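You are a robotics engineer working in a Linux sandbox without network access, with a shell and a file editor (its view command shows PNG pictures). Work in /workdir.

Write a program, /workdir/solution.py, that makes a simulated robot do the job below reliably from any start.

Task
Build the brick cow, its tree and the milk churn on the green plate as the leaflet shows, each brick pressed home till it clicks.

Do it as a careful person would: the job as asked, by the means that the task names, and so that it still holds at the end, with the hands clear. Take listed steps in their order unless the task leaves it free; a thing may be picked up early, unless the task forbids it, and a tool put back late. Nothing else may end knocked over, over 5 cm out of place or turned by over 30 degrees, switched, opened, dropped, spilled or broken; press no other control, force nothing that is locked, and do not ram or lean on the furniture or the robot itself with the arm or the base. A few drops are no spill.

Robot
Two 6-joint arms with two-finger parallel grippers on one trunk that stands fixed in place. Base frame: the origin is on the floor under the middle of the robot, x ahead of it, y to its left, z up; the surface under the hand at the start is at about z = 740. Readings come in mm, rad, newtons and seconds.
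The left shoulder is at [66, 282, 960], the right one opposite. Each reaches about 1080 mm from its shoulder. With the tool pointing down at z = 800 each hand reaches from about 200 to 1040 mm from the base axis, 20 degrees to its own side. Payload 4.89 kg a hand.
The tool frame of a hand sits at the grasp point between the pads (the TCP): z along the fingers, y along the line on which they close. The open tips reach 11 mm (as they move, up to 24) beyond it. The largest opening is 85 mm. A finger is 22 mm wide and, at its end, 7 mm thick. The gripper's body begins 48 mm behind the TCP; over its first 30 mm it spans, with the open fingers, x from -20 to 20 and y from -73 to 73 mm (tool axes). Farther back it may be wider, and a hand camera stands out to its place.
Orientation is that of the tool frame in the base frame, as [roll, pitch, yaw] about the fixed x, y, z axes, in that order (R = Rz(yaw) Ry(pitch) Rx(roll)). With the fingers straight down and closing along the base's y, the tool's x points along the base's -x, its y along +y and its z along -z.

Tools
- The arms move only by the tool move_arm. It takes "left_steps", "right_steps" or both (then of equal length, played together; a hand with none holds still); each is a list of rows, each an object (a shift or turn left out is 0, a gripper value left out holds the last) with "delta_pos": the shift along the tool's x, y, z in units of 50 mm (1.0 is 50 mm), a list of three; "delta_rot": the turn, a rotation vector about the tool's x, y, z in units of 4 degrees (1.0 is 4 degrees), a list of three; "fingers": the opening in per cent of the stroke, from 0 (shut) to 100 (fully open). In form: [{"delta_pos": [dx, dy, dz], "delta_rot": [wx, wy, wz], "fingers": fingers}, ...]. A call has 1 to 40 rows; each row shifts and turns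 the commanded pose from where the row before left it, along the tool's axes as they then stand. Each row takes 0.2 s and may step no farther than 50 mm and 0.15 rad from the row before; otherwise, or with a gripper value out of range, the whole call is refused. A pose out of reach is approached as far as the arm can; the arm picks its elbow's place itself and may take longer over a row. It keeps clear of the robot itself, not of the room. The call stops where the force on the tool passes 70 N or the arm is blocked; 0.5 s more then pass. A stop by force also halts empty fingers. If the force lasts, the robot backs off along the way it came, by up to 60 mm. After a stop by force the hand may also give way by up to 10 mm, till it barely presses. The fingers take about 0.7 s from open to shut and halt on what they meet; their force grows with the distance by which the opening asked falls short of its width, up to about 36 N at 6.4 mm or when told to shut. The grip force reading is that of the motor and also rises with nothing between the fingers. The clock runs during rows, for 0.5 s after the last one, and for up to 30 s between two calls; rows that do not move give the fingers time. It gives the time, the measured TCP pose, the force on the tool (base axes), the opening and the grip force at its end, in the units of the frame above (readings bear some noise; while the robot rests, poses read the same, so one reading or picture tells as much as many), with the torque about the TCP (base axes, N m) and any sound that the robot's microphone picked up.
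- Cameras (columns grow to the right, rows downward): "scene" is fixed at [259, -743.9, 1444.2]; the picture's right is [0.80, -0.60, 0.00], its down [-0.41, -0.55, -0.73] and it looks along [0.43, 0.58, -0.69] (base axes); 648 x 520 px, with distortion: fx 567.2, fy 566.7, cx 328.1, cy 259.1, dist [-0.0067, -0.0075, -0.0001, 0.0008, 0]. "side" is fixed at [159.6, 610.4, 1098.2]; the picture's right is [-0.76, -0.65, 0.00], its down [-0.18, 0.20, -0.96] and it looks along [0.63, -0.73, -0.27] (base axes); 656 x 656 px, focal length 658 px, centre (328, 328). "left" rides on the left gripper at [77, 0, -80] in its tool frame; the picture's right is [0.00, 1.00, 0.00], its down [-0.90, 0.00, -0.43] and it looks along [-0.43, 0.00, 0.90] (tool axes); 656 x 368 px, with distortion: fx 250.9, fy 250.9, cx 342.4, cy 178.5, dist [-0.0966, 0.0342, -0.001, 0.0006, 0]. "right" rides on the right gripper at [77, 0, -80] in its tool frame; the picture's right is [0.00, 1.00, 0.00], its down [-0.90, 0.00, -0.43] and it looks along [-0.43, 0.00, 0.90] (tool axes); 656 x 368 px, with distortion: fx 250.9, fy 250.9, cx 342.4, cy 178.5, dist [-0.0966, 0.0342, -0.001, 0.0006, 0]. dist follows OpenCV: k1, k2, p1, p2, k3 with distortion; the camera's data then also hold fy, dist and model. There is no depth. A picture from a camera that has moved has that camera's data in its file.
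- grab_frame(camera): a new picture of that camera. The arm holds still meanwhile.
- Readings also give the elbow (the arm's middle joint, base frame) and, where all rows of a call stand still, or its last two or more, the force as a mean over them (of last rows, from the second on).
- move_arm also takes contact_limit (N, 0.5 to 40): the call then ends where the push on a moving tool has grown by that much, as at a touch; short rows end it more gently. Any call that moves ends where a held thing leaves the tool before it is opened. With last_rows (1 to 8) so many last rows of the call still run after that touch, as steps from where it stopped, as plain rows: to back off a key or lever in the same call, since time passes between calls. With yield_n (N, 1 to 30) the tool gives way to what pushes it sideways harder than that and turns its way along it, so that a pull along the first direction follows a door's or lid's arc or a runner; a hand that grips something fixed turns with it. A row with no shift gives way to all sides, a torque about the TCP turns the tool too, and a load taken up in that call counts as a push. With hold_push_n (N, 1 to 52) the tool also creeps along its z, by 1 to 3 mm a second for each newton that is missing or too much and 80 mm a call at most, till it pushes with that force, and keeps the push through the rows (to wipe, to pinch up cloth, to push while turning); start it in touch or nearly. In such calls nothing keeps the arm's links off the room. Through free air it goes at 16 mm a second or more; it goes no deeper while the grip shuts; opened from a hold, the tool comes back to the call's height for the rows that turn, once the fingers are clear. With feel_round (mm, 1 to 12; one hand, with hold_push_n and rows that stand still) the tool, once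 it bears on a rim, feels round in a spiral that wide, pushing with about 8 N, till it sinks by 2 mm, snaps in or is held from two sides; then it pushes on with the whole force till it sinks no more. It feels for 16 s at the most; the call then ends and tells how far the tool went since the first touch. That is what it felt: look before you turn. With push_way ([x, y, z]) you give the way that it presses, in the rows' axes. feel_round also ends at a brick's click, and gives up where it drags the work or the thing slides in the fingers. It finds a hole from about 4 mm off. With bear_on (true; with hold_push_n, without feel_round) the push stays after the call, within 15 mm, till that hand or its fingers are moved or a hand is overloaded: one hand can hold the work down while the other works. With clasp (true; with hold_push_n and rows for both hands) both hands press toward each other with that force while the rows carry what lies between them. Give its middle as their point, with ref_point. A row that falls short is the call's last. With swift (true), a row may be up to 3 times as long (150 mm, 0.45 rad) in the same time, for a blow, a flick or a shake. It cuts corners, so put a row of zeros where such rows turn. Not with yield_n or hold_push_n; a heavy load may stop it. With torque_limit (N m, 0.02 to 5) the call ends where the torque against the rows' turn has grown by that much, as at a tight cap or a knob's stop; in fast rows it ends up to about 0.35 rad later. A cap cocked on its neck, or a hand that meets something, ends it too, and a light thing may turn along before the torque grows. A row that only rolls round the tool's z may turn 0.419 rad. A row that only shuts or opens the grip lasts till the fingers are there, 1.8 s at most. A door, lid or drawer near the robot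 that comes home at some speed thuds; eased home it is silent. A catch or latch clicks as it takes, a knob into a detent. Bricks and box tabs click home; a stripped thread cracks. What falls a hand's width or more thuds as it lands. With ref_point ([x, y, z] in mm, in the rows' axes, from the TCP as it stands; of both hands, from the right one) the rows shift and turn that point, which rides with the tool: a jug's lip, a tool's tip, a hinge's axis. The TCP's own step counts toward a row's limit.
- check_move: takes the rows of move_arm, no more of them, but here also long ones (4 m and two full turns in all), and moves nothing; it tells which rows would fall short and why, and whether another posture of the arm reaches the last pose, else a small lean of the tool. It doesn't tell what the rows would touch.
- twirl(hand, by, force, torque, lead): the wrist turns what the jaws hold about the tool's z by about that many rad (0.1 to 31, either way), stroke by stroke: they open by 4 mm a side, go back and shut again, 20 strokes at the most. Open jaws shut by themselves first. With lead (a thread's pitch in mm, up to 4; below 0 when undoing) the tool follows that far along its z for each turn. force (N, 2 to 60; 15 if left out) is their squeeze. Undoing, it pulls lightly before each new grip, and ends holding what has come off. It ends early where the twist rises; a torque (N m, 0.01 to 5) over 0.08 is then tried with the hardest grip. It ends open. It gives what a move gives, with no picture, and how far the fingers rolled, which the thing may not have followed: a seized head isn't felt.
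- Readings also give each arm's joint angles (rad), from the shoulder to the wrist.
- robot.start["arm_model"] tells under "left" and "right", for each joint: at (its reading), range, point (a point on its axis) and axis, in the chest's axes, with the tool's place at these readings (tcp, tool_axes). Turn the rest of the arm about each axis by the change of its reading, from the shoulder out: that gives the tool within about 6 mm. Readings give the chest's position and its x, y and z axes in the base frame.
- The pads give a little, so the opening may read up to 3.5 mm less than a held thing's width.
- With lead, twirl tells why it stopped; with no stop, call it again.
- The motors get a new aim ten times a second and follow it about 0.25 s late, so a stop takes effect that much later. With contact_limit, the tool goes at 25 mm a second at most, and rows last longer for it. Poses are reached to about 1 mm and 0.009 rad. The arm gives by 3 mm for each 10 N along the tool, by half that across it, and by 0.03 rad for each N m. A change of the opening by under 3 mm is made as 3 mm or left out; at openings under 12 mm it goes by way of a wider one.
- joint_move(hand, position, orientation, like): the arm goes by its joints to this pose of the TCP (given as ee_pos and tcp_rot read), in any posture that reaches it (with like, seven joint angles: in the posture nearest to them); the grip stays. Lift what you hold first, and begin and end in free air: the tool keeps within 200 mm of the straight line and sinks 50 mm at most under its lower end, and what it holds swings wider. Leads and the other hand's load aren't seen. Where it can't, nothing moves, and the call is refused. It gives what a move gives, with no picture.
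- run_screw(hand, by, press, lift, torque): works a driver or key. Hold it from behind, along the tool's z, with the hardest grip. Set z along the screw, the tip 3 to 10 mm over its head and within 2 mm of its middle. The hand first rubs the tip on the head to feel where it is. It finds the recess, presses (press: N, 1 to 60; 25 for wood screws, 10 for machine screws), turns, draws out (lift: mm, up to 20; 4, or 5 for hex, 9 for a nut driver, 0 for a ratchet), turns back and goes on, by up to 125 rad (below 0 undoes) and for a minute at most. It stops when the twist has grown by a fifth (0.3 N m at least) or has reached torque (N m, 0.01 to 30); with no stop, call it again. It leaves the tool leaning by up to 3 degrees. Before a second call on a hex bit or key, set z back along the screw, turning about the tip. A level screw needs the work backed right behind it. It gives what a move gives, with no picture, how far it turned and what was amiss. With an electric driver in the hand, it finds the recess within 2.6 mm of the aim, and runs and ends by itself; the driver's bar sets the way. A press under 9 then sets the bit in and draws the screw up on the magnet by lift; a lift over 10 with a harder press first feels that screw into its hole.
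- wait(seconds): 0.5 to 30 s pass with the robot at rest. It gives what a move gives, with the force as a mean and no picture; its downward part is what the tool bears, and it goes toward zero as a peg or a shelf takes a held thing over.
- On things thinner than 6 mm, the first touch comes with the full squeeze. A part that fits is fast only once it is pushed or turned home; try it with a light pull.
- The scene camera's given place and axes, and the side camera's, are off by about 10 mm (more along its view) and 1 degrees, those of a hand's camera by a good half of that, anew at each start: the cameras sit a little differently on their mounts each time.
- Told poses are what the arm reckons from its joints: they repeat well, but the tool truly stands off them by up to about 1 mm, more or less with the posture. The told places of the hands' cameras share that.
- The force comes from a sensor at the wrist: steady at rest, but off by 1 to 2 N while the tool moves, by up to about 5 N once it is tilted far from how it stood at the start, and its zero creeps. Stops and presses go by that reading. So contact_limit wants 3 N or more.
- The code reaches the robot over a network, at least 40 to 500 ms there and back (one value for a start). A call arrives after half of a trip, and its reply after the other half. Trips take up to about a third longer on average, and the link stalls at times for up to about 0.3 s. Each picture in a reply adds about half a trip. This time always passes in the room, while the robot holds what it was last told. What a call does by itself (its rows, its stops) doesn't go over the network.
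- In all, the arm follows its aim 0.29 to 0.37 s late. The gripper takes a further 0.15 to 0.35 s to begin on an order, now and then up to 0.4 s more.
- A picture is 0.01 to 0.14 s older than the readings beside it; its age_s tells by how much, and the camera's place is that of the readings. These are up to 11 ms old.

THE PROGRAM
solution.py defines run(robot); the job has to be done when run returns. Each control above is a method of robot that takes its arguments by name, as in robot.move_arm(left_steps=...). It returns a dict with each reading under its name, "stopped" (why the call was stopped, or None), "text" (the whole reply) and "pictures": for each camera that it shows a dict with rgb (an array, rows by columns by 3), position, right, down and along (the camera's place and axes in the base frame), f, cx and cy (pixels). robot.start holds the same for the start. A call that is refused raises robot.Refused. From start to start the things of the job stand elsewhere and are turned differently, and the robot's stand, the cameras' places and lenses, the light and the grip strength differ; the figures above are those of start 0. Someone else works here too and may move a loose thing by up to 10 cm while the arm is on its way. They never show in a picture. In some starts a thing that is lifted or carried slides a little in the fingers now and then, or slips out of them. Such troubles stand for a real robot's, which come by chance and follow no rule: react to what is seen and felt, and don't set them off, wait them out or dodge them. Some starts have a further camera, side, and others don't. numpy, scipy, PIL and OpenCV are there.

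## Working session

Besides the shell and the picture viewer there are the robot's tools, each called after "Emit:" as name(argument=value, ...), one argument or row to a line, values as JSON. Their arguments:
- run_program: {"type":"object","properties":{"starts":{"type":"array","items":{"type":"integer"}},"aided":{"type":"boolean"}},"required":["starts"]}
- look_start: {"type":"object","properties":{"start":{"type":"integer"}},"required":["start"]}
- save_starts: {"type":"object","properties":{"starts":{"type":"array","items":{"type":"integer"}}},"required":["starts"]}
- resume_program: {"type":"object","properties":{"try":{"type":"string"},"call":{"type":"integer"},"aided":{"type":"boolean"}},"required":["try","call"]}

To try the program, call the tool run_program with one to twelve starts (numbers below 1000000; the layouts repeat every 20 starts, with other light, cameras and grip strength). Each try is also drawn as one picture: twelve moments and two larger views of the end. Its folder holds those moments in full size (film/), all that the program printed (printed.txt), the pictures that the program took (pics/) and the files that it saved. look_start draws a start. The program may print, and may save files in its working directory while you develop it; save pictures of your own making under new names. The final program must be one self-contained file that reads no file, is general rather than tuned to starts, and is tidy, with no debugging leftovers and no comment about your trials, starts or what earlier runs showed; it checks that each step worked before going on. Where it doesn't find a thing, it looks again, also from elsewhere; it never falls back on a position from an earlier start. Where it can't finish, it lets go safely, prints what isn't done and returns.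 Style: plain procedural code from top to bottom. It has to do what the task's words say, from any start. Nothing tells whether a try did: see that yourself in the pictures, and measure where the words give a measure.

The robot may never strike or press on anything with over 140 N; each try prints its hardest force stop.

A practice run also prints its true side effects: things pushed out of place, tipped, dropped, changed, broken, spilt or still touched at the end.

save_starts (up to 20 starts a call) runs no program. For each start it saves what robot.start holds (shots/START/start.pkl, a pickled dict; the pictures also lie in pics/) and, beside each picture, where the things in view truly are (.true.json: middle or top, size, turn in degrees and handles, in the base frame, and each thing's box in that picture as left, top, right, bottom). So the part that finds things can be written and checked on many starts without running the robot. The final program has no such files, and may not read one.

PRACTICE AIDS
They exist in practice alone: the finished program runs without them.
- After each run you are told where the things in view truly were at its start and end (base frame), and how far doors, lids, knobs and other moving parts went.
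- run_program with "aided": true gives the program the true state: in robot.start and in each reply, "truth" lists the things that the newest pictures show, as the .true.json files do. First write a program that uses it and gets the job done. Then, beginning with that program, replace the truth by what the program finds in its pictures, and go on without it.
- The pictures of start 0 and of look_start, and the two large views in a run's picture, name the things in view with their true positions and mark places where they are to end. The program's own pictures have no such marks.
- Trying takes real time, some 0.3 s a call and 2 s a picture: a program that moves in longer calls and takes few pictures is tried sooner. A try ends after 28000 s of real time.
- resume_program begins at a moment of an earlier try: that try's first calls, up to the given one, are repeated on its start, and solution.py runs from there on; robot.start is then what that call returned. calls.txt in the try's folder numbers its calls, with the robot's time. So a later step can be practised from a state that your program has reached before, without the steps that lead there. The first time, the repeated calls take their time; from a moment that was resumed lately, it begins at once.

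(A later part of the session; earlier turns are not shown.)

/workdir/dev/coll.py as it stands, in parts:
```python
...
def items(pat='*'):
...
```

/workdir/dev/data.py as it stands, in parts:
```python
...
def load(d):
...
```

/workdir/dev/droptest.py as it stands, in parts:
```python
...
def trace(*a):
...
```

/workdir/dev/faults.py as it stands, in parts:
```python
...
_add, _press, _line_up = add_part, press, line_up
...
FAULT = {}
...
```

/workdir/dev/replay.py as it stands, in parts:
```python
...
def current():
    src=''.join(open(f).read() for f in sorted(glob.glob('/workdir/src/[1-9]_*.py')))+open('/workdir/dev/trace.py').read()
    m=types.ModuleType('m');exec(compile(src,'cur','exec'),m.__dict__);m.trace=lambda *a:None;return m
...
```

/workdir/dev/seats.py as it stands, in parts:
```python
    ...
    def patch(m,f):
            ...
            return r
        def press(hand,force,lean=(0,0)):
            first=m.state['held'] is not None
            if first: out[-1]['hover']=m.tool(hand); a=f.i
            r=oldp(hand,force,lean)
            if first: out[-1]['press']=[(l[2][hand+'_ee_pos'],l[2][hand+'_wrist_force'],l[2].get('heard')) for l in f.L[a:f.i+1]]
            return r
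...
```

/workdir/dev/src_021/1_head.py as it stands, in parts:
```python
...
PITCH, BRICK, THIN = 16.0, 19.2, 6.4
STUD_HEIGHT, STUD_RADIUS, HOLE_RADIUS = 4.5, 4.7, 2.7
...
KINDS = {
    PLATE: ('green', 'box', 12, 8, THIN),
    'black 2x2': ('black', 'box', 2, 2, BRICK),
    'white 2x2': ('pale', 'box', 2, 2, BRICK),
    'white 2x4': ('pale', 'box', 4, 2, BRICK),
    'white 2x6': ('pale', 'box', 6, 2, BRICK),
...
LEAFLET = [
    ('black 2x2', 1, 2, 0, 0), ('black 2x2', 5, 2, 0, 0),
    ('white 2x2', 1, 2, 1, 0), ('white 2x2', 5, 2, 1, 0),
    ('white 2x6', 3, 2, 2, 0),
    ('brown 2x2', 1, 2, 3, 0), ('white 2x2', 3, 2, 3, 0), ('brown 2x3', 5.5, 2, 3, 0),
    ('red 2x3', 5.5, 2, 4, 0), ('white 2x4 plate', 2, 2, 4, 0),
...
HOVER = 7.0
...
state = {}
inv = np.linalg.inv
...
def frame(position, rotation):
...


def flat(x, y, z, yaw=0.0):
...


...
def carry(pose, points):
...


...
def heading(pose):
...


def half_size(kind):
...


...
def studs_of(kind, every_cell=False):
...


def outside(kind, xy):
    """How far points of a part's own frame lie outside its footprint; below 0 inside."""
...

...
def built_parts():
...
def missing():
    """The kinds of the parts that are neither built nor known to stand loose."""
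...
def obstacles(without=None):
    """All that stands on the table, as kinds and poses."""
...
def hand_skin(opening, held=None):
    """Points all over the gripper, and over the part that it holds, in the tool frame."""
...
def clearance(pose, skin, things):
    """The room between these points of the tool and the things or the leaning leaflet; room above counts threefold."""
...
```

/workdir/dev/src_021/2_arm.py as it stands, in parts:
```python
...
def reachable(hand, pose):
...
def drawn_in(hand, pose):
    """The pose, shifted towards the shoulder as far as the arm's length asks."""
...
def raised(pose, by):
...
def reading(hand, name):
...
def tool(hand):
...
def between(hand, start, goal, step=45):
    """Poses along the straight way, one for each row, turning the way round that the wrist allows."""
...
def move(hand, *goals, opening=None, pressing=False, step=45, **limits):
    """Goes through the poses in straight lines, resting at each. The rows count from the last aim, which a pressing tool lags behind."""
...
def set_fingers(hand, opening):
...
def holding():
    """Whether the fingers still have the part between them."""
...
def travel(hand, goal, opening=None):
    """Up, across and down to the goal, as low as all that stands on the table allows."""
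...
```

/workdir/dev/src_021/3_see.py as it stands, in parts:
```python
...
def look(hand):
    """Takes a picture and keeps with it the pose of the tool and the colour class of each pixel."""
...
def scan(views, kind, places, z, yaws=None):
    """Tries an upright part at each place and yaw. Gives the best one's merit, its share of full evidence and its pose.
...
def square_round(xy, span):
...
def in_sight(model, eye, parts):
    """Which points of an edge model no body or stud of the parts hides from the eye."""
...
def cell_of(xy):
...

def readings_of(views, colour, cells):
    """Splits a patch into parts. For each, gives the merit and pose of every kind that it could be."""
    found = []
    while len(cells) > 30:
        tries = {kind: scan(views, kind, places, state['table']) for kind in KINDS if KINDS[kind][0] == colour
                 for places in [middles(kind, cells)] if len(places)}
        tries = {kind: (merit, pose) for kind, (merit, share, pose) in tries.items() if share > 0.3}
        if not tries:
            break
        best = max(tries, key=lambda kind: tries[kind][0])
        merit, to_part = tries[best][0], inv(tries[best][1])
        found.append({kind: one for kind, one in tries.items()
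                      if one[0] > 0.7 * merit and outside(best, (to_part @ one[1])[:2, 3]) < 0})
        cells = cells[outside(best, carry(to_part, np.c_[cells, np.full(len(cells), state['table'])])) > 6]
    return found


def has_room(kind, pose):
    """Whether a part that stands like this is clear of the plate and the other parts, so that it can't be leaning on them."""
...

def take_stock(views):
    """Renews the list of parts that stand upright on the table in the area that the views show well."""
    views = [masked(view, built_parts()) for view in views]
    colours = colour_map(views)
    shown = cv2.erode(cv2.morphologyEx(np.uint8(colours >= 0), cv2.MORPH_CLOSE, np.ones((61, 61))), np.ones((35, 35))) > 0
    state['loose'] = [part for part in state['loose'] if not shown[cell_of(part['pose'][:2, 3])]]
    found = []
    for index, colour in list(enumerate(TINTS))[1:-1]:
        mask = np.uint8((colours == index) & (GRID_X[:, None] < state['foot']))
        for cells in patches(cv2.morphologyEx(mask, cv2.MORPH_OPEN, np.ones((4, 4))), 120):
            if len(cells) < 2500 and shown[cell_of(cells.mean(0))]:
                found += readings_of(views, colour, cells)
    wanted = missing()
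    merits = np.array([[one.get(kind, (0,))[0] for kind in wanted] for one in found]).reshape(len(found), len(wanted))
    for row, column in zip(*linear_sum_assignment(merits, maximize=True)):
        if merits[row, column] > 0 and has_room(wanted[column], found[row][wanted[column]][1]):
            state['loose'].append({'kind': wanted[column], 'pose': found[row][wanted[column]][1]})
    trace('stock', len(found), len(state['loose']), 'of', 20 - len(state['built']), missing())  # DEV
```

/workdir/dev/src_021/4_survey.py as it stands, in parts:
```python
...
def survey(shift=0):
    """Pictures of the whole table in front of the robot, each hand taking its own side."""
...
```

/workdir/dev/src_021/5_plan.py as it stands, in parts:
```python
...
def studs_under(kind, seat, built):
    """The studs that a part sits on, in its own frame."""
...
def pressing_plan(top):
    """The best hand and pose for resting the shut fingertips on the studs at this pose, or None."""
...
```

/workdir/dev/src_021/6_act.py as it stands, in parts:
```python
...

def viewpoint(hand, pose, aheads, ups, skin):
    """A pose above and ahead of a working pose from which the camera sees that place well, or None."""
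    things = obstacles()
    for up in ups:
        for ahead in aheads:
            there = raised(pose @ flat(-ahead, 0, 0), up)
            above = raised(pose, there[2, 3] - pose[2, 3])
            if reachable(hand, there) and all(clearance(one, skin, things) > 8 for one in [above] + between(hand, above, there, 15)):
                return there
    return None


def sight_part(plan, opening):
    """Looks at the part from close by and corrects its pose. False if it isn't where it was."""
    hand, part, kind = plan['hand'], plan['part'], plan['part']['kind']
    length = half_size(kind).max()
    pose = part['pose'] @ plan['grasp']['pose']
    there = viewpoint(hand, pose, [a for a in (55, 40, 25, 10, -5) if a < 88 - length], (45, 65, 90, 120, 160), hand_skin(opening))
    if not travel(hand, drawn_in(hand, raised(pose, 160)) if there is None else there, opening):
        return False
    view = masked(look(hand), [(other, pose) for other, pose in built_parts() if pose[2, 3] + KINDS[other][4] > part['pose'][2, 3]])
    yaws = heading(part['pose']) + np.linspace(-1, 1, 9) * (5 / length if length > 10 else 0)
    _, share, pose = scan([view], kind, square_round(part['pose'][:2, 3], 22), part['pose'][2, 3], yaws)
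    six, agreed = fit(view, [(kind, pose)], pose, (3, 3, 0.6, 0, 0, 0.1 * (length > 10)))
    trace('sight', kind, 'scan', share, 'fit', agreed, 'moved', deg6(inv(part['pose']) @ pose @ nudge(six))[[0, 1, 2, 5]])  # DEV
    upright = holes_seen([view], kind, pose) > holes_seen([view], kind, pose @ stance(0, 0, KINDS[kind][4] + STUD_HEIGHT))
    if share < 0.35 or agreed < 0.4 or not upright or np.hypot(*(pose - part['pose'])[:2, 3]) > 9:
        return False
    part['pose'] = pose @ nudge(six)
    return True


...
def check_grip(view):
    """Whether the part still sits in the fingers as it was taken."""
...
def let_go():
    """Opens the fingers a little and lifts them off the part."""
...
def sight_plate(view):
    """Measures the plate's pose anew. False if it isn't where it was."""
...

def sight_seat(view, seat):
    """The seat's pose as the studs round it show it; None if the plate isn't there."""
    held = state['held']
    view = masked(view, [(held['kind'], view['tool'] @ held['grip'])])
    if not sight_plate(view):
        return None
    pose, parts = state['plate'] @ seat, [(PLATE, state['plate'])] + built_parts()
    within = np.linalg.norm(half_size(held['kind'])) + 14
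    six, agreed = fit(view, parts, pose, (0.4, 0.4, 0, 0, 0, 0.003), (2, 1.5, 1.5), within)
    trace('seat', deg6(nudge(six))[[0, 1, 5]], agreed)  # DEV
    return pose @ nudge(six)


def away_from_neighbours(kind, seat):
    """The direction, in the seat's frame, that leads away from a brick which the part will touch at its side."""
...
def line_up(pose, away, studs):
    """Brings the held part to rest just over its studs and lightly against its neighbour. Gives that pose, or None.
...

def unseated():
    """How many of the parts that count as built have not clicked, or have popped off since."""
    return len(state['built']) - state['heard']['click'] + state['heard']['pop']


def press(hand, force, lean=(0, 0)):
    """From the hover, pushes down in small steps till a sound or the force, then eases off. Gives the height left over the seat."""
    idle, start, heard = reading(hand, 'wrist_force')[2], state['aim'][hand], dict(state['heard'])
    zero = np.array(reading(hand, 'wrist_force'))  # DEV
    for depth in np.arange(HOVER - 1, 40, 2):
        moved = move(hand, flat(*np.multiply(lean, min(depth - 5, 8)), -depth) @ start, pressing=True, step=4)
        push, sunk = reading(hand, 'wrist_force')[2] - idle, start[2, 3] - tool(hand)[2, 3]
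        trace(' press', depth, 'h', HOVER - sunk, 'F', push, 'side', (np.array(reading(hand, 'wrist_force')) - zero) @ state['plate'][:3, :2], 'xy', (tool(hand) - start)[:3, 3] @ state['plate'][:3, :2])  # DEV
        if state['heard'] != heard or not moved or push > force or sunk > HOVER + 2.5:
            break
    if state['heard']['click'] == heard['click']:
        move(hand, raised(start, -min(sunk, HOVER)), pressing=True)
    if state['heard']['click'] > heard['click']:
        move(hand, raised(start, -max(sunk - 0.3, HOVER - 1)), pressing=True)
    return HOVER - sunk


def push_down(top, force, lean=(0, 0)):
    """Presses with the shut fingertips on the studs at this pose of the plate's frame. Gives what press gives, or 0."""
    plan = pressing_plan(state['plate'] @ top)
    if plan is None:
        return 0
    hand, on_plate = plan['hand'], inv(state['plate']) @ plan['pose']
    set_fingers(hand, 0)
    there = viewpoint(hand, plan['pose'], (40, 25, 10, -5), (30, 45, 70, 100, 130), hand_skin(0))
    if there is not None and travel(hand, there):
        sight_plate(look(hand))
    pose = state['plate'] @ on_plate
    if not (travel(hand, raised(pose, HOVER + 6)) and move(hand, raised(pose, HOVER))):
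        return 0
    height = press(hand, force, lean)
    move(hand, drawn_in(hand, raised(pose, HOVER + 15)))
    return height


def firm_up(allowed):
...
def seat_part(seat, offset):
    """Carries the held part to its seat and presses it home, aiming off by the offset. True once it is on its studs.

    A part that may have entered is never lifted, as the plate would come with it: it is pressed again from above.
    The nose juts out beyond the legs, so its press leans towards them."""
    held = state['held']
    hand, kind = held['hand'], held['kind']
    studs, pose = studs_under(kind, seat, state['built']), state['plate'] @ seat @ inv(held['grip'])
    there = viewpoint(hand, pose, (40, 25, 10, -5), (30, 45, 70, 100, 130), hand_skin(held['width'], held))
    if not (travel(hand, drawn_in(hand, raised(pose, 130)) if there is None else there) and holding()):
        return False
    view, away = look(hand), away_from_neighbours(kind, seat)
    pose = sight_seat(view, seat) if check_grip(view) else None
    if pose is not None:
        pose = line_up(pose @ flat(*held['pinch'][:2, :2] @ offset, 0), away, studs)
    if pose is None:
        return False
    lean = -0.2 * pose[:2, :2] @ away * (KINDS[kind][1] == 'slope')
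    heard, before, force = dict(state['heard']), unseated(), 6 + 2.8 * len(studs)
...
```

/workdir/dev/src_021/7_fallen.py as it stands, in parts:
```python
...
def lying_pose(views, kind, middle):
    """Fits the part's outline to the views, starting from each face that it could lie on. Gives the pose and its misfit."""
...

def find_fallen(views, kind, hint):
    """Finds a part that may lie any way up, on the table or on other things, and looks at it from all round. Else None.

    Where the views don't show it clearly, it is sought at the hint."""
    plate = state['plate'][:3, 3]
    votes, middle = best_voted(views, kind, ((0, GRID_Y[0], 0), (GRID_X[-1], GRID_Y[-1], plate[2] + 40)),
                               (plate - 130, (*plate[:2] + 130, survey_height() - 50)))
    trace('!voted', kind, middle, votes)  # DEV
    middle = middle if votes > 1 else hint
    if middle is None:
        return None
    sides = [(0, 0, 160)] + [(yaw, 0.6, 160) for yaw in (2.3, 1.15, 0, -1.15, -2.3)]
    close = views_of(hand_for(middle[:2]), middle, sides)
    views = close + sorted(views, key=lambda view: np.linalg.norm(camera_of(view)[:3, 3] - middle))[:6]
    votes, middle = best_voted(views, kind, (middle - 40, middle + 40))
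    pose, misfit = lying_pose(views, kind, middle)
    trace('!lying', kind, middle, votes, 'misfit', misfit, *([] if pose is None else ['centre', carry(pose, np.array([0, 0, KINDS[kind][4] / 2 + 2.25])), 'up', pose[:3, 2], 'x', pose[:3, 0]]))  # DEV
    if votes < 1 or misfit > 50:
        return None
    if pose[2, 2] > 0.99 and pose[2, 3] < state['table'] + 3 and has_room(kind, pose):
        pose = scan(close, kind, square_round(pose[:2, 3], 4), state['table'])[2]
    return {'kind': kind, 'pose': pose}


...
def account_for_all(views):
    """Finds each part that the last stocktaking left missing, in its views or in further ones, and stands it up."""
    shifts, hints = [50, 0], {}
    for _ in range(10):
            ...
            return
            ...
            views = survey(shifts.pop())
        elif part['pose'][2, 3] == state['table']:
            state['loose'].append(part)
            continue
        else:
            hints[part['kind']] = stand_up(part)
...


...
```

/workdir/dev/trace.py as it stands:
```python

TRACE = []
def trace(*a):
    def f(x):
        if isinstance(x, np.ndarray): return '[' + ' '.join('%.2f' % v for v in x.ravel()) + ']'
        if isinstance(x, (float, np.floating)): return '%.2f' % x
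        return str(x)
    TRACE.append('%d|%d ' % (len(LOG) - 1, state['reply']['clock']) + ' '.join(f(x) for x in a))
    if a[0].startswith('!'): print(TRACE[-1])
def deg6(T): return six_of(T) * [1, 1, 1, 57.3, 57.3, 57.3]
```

```bash
cd /workdir && python3 - <<'EOF'
import re
def sub(path, old, new):
    s=open(path).read(); assert s.count(old)==1,(path,old,s.count(old)); open(path,'w').write(s.replace(old,new))

# ---- sticky stock
sub('src/3_see.py','''def readings_of(views, colour, cells):
    """Splits a patch into parts. For each, gives the merit and pose of every kind that it could be."""
    found = []
    while''','''def beyond(cells, kind, pose):
    """The cells that lie clear of an upright part."""
    return cells[outside(kind, carry(inv(pose), np.c_[cells, np.zeros(len(cells))])) > 6]


def readings_of(views, colour, cells):
    """Splits what is new in a patch into parts. For each, gives the merit and pose of every kind that it could be."""
    found = []
    for part in state['loose']:
        cells = beyond(cells, part['kind'], part['pose'])
    while''')
sub('src/3_see.py','''        merit, to_part = tries[best][0], inv(tries[best][1])
        found.append({kind: one for kind, one in tries.items()
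                      if one[0] > 0.7 * merit and outside(best, (to_part @ one[1])[:2, 3]) < 0})
        cells = cells[outside(best, carry(to_part, np.c_[cells, np.full(len(cells), state['table'])])) > 6]
''','''        merit, pose = tries[best]
        found.append({kind: one for kind, one in tries.items()
                      if one[0] > 0.7 * merit and outside(best, (inv(pose) @ one[1])[:2, 3]) < 0})
        cells = beyond(cells, best, pose)
''')
sub('src/3_see.py','''def take_stock(views):''','''def still_there(views, part):
    yaws = heading(part['pose']) + np.array([-0.04, 0, 0.04])
    return scan(views, part['kind'], square_round(part['pose'][:2, 3], 2), part['pose'][2, 3], yaws)[1] > 0.45


def take_stock(views):''')
sub('src/3_see.py','''if not shown[cell_of(part['pose'][:2, 3])]]''','''if not shown[cell_of(part['pose'][:2, 3])] or still_there(views, part)]''')

sub('src/7_fallen.py','''def find_fallen(views, kind, hint):''','''def standing(views, colour, middle):
    """The part of this colour that plainly stands upright on the table at a point, or None."""
    kinds = dict.fromkeys(kind for kind, *_ in LEAFLET[len(state['built']):] if KINDS[kind][0] == colour)
    tries = [(*scan(views, kind, square_round(middle, int(half_size(kind).max()) - 4), state['table']), kind) for kind in kinds]
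    _, share, pose, kind = max(tries, key=lambda one: one[0])
    return {'kind': kind, 'pose': pose} if share > 0.6 and has_room(kind, pose) else None


def find_fallen(views, kind, hint):''')
sub('src/7_fallen.py','''    Where the views don't show it clearly, it is sought at the hint."""''','''    Where the views don't show it clearly, it is sought at the hint. What stands there may prove to be of another kind."""''')
sub('src/7_fallen.py','''    pose, misfit = lying_pose(views, kind, middle)
    trace(''','''    upright = standing(close, KINDS[kind][0], middle)
    if upright is not None:
        trace('!standing', kind, upright['kind'], upright['pose'][:2, 3])  # DEV
        return upright
    pose, misfit = lying_pose(views, kind, middle)
    trace(''')
sub('src/7_fallen.py','''        elif part['pose'][2, 3] == state['table']:
            state['loose'].append(part)
            continue
''','''        elif part['kind'] not in missing():
            views, state['loose'] = survey(), [part]
        elif part['pose'][2, 3] == state['table']:
            state['loose'].append(part)
            continue
''')

# ---- viewpoints
sub('src/6_act.py','''def viewpoint(hand, pose, aheads, ups, skin):
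    """A pose above and ahead of a working pose from which the camera sees that place well, or None."""
    things = obstacles()
    for up in ups:
        for ahead in aheads:
            there = raised(pose @ flat(-ahead, 0, 0), up)
            above = raised(pose, there[2, 3] - pose[2, 3])
            if reachable(hand, there) and all(clearance(one, skin, things) > 8 for one in [above] + between(hand, above, there, 15)):
                return there
    return None
''','''def viewpoints(hand, pose, skin, aheads=(40, 25, 10, -5), ups=(30, 45, 70, 100, 130)):
    """The poses above and ahead of a working pose from which the camera sees that place, the best first."""
    things = obstacles()
    for up, ahead in product(ups, aheads):
        there = raised(pose @ flat(-ahead, 0, 0), up)
        above = raised(pose, there[2, 3] - pose[2, 3])
        if reachable(hand, there) and all(clearance(one, skin, things) > 8 for one in [above] + between(hand, above, there, 15)):
            yield there
''')
sub('src/6_act.py','''    there = viewpoint(hand, pose, [a for a in (55, 40, 25, 10, -5) if a < 88 - length], (45, 65, 90, 120, 160), hand_skin(opening))
    if not travel(hand, drawn_in(hand, raised(pose, 160)) if there is None else there, opening):
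''','''    aheads = [ahead for ahead in (55, 40, 25, 10, -5) if ahead < 88 - length]
    there = next(viewpoints(hand, pose, hand_skin(opening), aheads, (45, 65, 90, 120, 160)), drawn_in(hand, raised(pose, 160)))
    if not travel(hand, there, opening):
''')
sub('src/6_act.py','''    there = viewpoint(hand, plan['pose'], (40, 25, 10, -5), (30, 45, 70, 100, 130), hand_skin(0))
''','''    there = next(viewpoints(hand, plan['pose'], hand_skin(0)), None)
''')
sub('src/6_act.py','''def sight_seat(view, seat):''','''def seat_viewpoint(seat, studs):
    """The pose from which the camera best sees the seat's studs past the held part."""
    held = state['held']
    hand, pose = held['hand'], state['plate'] @ seat @ inv(held['grip'])
    holes = carry(state['plate'] @ seat, studs + (0, 0, STUD_HEIGHT))

    def shown(there):
        eye = (there @ state['mount'][hand])[:3, 3]
        return min(in_sight(holes, eye, [(held['kind'], there @ held['grip'])] + built_parts()).sum(), 4)

    return max(viewpoints(hand, pose, hand_skin(held['width'], held)), key=shown, default=drawn_in(hand, raised(pose, 130)))


def sight_seat(view, seat):''')
sub('src/6_act.py','''    studs, pose = studs_under(kind, seat, state['built']), state['plate'] @ seat @ inv(held['grip'])
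    there = viewpoint(hand, pose, (40, 25, 10, -5), (30, 45, 70, 100, 130), hand_skin(held['width'], held))
    if not (travel(hand, drawn_in(hand, raised(pose, 130)) if there is None else there) and holding()):
''','''    studs = studs_under(kind, seat, state['built'])
    if not (travel(hand, seat_viewpoint(seat, studs)) and holding()):
''')
EOF
cat > /tmp/vp.py <<'EOF'
import sys,glob,pickle,numpy as np,time
sys.path.insert(0,'/workdir/dev')
from replay import *
m=current()
for f in sorted(glob.glob('/tmp/seats_021*.pkl')):
    st=[e for e in pickle.load(open(f.replace('seats','stocks'),'rb'))][0]['after']
    for e in pickle.load(open(f,'rb')):
        m.state.update(e['state']); m.state.update(skins={},foot=st['foot'],loose=[])
        held=m.state['held'];hand=held['hand']
        studs=m.studs_under(held['kind'],e['seat'],m.state['built'])
        pose=m.state['plate']@e['seat']@m.inv(held['grip'])
        t=time.time();new=m.seat_viewpoint(e['seat'],studs);t=time.time()-t
        old=next(m.viewpoints(hand,pose,m.hand_skin(held['width'],held)),None)
        holes=m.carry(m.state['plate']@e['seat'],studs+(0,0,4.5))
        def shown(th): return m.in_sight(holes,(th@m.state['mount'][hand])[:3,3],[(held['kind'],th@held['grip'])]+m.built_parts()).sum()
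        if old is None or abs(new-old).max()>1e-6 or shown(new)<min(4,len(studs)):
            print(f[-11:-4],e['call'],held['kind'],len(studs),'old',None if old is None else (np.round((m.inv(pose)@old)[:3,3]),shown(old)),'new',np.round((m.inv(pose)@new)[:3,3]),shown(new),'%.2f'%t)
EOF
python3 /tmp/vp.py
```

```text
start40 433 brown round 4 old (array([  5.,   0., -30.]), np.int64(0)) new [  5.   0. -70.] 4 0.08
start40 475 brown round 4 old (array([  5.,   0., -30.]), np.int64(0)) new [  5.   0. -70.] 4 0.07
start40 495 lime 4x4 plate 4 old (array([  5.,   0., -30.]), np.int64(0)) new [ -25.    0. -100.] 4 0.07
start40 517 lime 2x2 4 old (array([  5.,   0., -30.]), np.int64(0)) new [-25.   0. -70.] 4 0.07
start41 477 brown round 4 old (array([  5.,  -0., -30.]), np.int64(2)) new [  5.  -0. -70.] 4 0.09
start41 558 lime 4x4 plate 4 old (array([  5.,   0., -30.]), np.int64(0)) new [ -25.    0. -100.] 4 0.08
start41 578 lime 2x2 4 old (array([  5.,   0., -30.]), np.int64(0)) new [-25.   0. -70.] 4 0.08
start42 370 brown 2x4 4 old (array([ -3.,  -0., -29.]), np.int64(0)) new [-14.  -0. -67.] 2 0.01
start42 391 pink slope 4 old (array([ -2.,   0., -29.]), np.int64(2)) new [-28.   0. -43.] 4 0.06
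start42 475 brown round 4 old (array([  5.,  -0., -45.]), np.int64(2)) new [  5.  -0. -70.] 4 0.07
start42 517 brown round 4 old (array([  5.,   0., -30.]), np.int64(0)) new [  5.   0. -70.] 4 0.08
start42 537 lime 4x4 plate 4 old (array([  5.,  -0., -30.]), np.int64(0)) new [ -25.   -0. -100.] 4 0.07
start42 583 lime 2x2 4 old (array([  5.,   0., -30.]), np.int64(0)) new [-25.   0. -70.] 4 0.08
start43 341 brown 2x4 4 old (array([-10.,  -0., -30.]), np.int64(0)) new [-10.  -0. -30.] 0 0.02
start44 477 brown round 4 old (array([  5.,  -0., -45.]), np.int64(2)) new [-25.  -0. -70.] 4 0.08
start44 552 lime 4x4 plate 4 old (array([  5.,  -0., -30.]), np.int64(0)) new [ -10.   -0. -100.] 4 0.07
start44 590 lime 2x2 4 old (array([  5.,   0., -30.]), np.int64(0)) new [-10.   1. -45.] 4 0.09
start46 443 brown round 4 old (array([  5.,  -0., -45.]), np.int64(2)) new [-25.  -0. -70.] 4 0.09
start46 507 lime 4x4 plate 4 old (array([  5.,  -0., -30.]), np.int64(0)) new [ -10.   -0. -100.] 4 0.07
start46 631 lime 4x4 plate 4 old (array([  5.,  -0., -30.]), np.int64(0)) new [ -10.   -0. -100.] 4 0.07
start46 757 lime 4x4 plate 4 old (array([  5.,   0., -30.]), np.int64(0)) new [ -10.    0. -100.] 4 0.07
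start46 791 lime 2x2 4 old (array([  5.,   0., -30.]), np.int64(0)) new [-10.   0. -45.] 4 0.09
start47 251 white 2x2 4 old (array([-10.,  -0., -30.]), np.int64(2)) new [  5.  -0. -70.] 4 0.01
start47 400 brown 2x4 4 old (array([-25.,   0., -30.]), np.int64(2)) new [-25.   0. -30.] 2 0.02
start47 475 brown round 4 old (array([  5.,   0., -30.]), np.int64(0)) new [  5.   0. -70.] 4 0.09
start47 517 brown round 4 old (array([  5.,  -0., -30.]), np.int64(0)) new [  5.  -0. -70.] 4 0.08
start47 537 lime 4x4 plate 4 old (array([  5.,  -0., -30.]), np.int64(0)) new [ -26.   -0. -100.] 4 0.08
start47 669 lime 4x4 plate 4 old (array([  5.,  -0., -30.]), np.int64(0)) new [ -26.   -0. -100.] 4 0.09
start47 688 lime 2x2 4 old (array([  5.,  -0., -30.]), np.int64(0)) new [-26.  -0. -70.] 4 0.09
start49 423 brown round 4 old (array([  5.,  -0., -30.]), np.int64(1)) new [  5.  -0. -70.] 4 0.09
start49 467 brown round 4 old (array([  5.,   0., -30.]), np.int64(0)) new [  5.   0. -70.] 4 0.08
start49 487 lime 4x4 plate 4 old (array([  5.,  -0., -30.]), np.int64(0)) new [ -24.   -0. -100.] 4 0.08
start49 507 lime 2x2 4 old (array([  5.,  -0., -30.]), np.int64(0)) new [-25.  -0. -70.] 4 0.08
start50 362 brown 2x4 4 old (array([-25.,   0., -30.]), np.int64(2)) new [-25.   0. -30.] 2 0.03
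```

```bash
cd /workdir && python3 - <<'EOF'
def sub(path, old, new):
    s=open(path).read(); assert s.count(old)==1,(path,old,s.count(old)); open(path,'w').write(s.replace(old,new))
p='src/6_act.py'
s=open(p).read()
a=s.index('def unseated():')
s=s[:a]+'''def unseated():
    """How many of the parts that count as built have not clicked, or have popped off since."""
    return len(state['built']) - state['heard']['click'] + state['heard']['pop']


def press(hand, force, allowed, lean=None):
    """From the hover, pushes down in small steps up to the force, or till no more joints than allowed are open; then eases off.

    Gives the height left over the seat. On a part that juts out the push has a lean, and ends if it levers a joint open."""
    idle, start, heard = reading(hand, 'wrist_force')[2], state['aim'][hand], dict(state['heard'])
    zero = np.array(reading(hand, 'wrist_force'))  # DEV
    for depth in np.arange(HOVER - 1, 40, 2):
        aside = np.zeros(2) if lean is None else lean * min(depth - 5, 8)
        moved = move(hand, flat(*aside, -depth) @ start, pressing=True, step=2.5)
        push, sunk = reading(hand, 'wrist_force')[2] - idle, start[2, 3] - tool(hand)[2, 3]
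        levered = lean is not None and state['heard']['pop'] > heard['pop']
        trace(' press', depth, 'h', HOVER - sunk, 'F', push, 'side', (np.array(reading(hand, 'wrist_force')) - zero) @ state['plate'][:3, :2], 'xy', (tool(hand) - start)[:3, 3] @ state['plate'][:3, :2])  # DEV
        if unseated() <= allowed or levered or not moved or push > force or sunk > HOVER + 2.5:
            break
    if unseated() > allowed:
        move(hand, raised(start, -min(sunk, HOVER)), pressing=True)
    if unseated() <= allowed:
        move(hand, raised(start, -max(sunk - 0.3, HOVER - 1)), pressing=True)
    return HOVER - sunk


def push_down(top, force, allowed, lean=None):
    """Presses with the shut fingertips on the studs at this pose of the plate's frame. Gives what press gives, or 0."""
    plan = pressing_plan(state['plate'] @ top)
    if plan is None:
        return 0
    hand, on_plate = plan['hand'], inv(state['plate']) @ plan['pose']
    set_fingers(hand, 0)
    there = next(viewpoints(hand, plan['pose'], hand_skin(0)), None)
    if there is not None and travel(hand, there):
        sight_plate(look(hand))
    pose = state['plate'] @ on_plate
    if not (travel(hand, raised(pose, HOVER + 6)) and move(hand, raised(pose, HOVER))):
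        return 0
    height = press(hand, force, allowed, lean)
    move(hand, drawn_in(hand, raised(pose, HOVER + 15)))
    return height


def firm_up(allowed):
    """Presses on top of each stack, the newest first, as long as more joints than allowed are open."""
    for foot in [seat for _, seat in state['built'][::-1] if seat[2, 3] < BRICK]:
        if unseated() > allowed:
            level = max(seat[2, 3] + KINDS[kind][4] for kind, seat in state['built'] if outside(kind, (inv(seat) @ foot)[:2, 3]) < 0)
            push_down(flat(*foot[:2, 3], level + STUD_HEIGHT), 30, allowed)
            trace('!firm up', state['heard'], unseated())  # DEV


def seat_part(seat, offset):
    """Carries the held part to its seat and presses it home, aiming off by the offset. True once it is on its studs.

    A part that may have entered is never lifted, as the plate would come with it: it is pressed again from above.
    The nose and the horns jut out beyond the legs; the press on the nose leans towards them."""
    held = state['held']
    hand, kind = held['hand'], held['kind']
    studs = studs_under(kind, seat, state['built'])
    if not (travel(hand, seat_viewpoint(seat, studs)) and holding()):
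        return False
    view, away = look(hand), away_from_neighbours(kind, seat)
    pose = sight_seat(view, seat) if check_grip(view) else None
    if pose is not None:
        pose = line_up(pose @ flat(*held['pinch'][:2, :2] @ offset, 0), away, studs)
    if pose is None:
        return False
    lean = -0.2 * pose[:2, :2] @ away if KINDS[kind][1] == 'slope' or len(studs) == 1 else None
    heard, before, force = dict(state['heard']), unseated(), 6 + 2.8 * len(studs)
    height = press(hand, force, before - 1, lean)
    if state['heard'] == heard and len(studs) == 1 and height > 2.3:
        trace('!no click', kind)  # DEV
        state['misses'] += 1
        return False
    let_go()
    state['built'].append((kind, seat))
    top = seat @ flat(*np.minimum(studs.mean(0)[:2], studs_of(kind).max(0)), KINDS[kind][4] + STUD_HEIGHT)
    for attempt, times in enumerate((1.4, 1.9, 1.9)):
        if attempt == 2 or (lean is not None and state['heard']['pop'] > heard['pop']):
            firm_up(before)
        if unseated() <= before:
            return True
        trace('!no click', kind)  # DEV
        height = push_down(top, times * force, before, lean)
        if abs(height) > (2.3 if attempt else 3):
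            break
    if unseated() <= before or abs(height) < 2.3:
        return True
    trace('!no click from above', kind)  # DEV
    state['misses'] += 1
    state['built'].pop()
    state['loose'].append({'kind': kind, 'pose': raised(state['plate'] @ seat, STUD_HEIGHT)})
    return False
'''
open(p,'w').write(s)
sub('dev/faults.py','''def press(hand, force, lean=(0, 0)):
    if np.any(lean) and not FAULT.get('leaned'):
        FAULT['leaned'] = True; lean = -0.7 * lean; trace('!FAULT wrong lean')
    return _press(hand, force, lean)''','''def press(hand, force, allowed, lean=None):
    if lean is not None and np.any(lean) and not FAULT.get('leaned'):
        FAULT['leaned'] = True; lean = -0.7 * lean; trace('!FAULT wrong lean')
    return _press(hand, force, allowed, lean)''')
sub('dev/seats.py','def press(hand,force,lean=(0,0)):','def press(hand,*args):')
sub('dev/seats.py','oldp(hand,force,lean)','oldp(hand,*args)')
EOF
./build.sh dev
```

```text
1721 solution.py
```

```bash
cd /workdir && cat > /tmp/st2.py <<'EOF'
import sys,glob,pickle,numpy as np,copy
sys.path.insert(0,'/workdir/dev')
from replay import *
m=current()
def fat(v): return {**v,'image':v['image'].astype(np.float32),'seen':v['seen'].astype(np.float32)}
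def diff(a,b): return [(p['kind'],tuple(np.round(p['pose'][:2,3]))) for p in a if not any(q['kind']==p['kind'] and np.hypot(*(q['pose']-p['pose'])[:2,3])<4 for q in b)]
for f in sorted(glob.glob('/tmp/stocks_021*.pkl')):
    for e in pickle.load(open(f,'rb')):
        if e['what']!='stock' or not e['state']['loose'] or ('51' in f and e['call']>100): continue
        m.state.update(copy.deepcopy(e['state']))
        m.take_stock([fat(v) for v in e['views']])
        print(f[-11:-4],e['call'],'gone',diff(e['state']['loose'],m.state['loose']),'new',diff(m.state['loose'],e['state']['loose']),'missing',m.missing(),flush=True)
EOF
python3 /tmp/st2.py | sed 's/np.float64//g'
```

```text
start40 177 gone [('white 2x6', ((937.0), (48.0)))] new [('white 2x6', ((863.0), (111.0)))] missing []
start41 173 gone [] new [('white 2x2', ((698.0), (-69.0)))] missing []
start41 530 gone [] new [('brown round', ((761.0), (88.0)))] missing []
start42 466 gone [] new [('brown round', ((622.0), (18.0)))] missing []
start43 243 gone [('brown 2x3', ((635.0), (46.0)))] new [('brown 2x3', ((719.0), (87.0)))] missing []
start45 416 gone [('pink slope', ((888.0), (-269.0)))] new [('white 2x4', ((742.0), (-305.0))), ('pink slope', ((953.0), (-244.0)))] missing []
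start45 467 gone [] new [('grey round', ((616.0), (7.0)))] missing []
start46 782 gone [('lime 2x2', ((665.0), (-506.0)))] new [('lime 2x2', ((641.0), (-435.0)))] missing []
start47 122 gone [('black 2x2', ((489.0), (-368.0)))] new [('black 2x2', ((478.0), (-437.0)))] missing []
start47 369 gone [] new [('white 2x4', ((594.0), (-394.0)))] missing []
start48 208 gone [('brown 2x2', ((835.0), (17.0)))] new [('brown 2x2', ((927.0), (-7.0)))] missing []
start48 249 gone [] new [('white 2x2', ((842.0), (150.0)))] missing []
start48 399 gone [] new [] missing ['white 2x4']
start48 446 gone [] new [] missing []
start50 135 gone [('white 2x2', ((656.0), (-80.0)))] new [('white 2x2', ((668.0), (15.0)))] missing []
start51 100 gone [('black 2x2', ((453.0), (-99.0)))] new [('black 2x2', ((484.0), (-7.0)))] missing []
```

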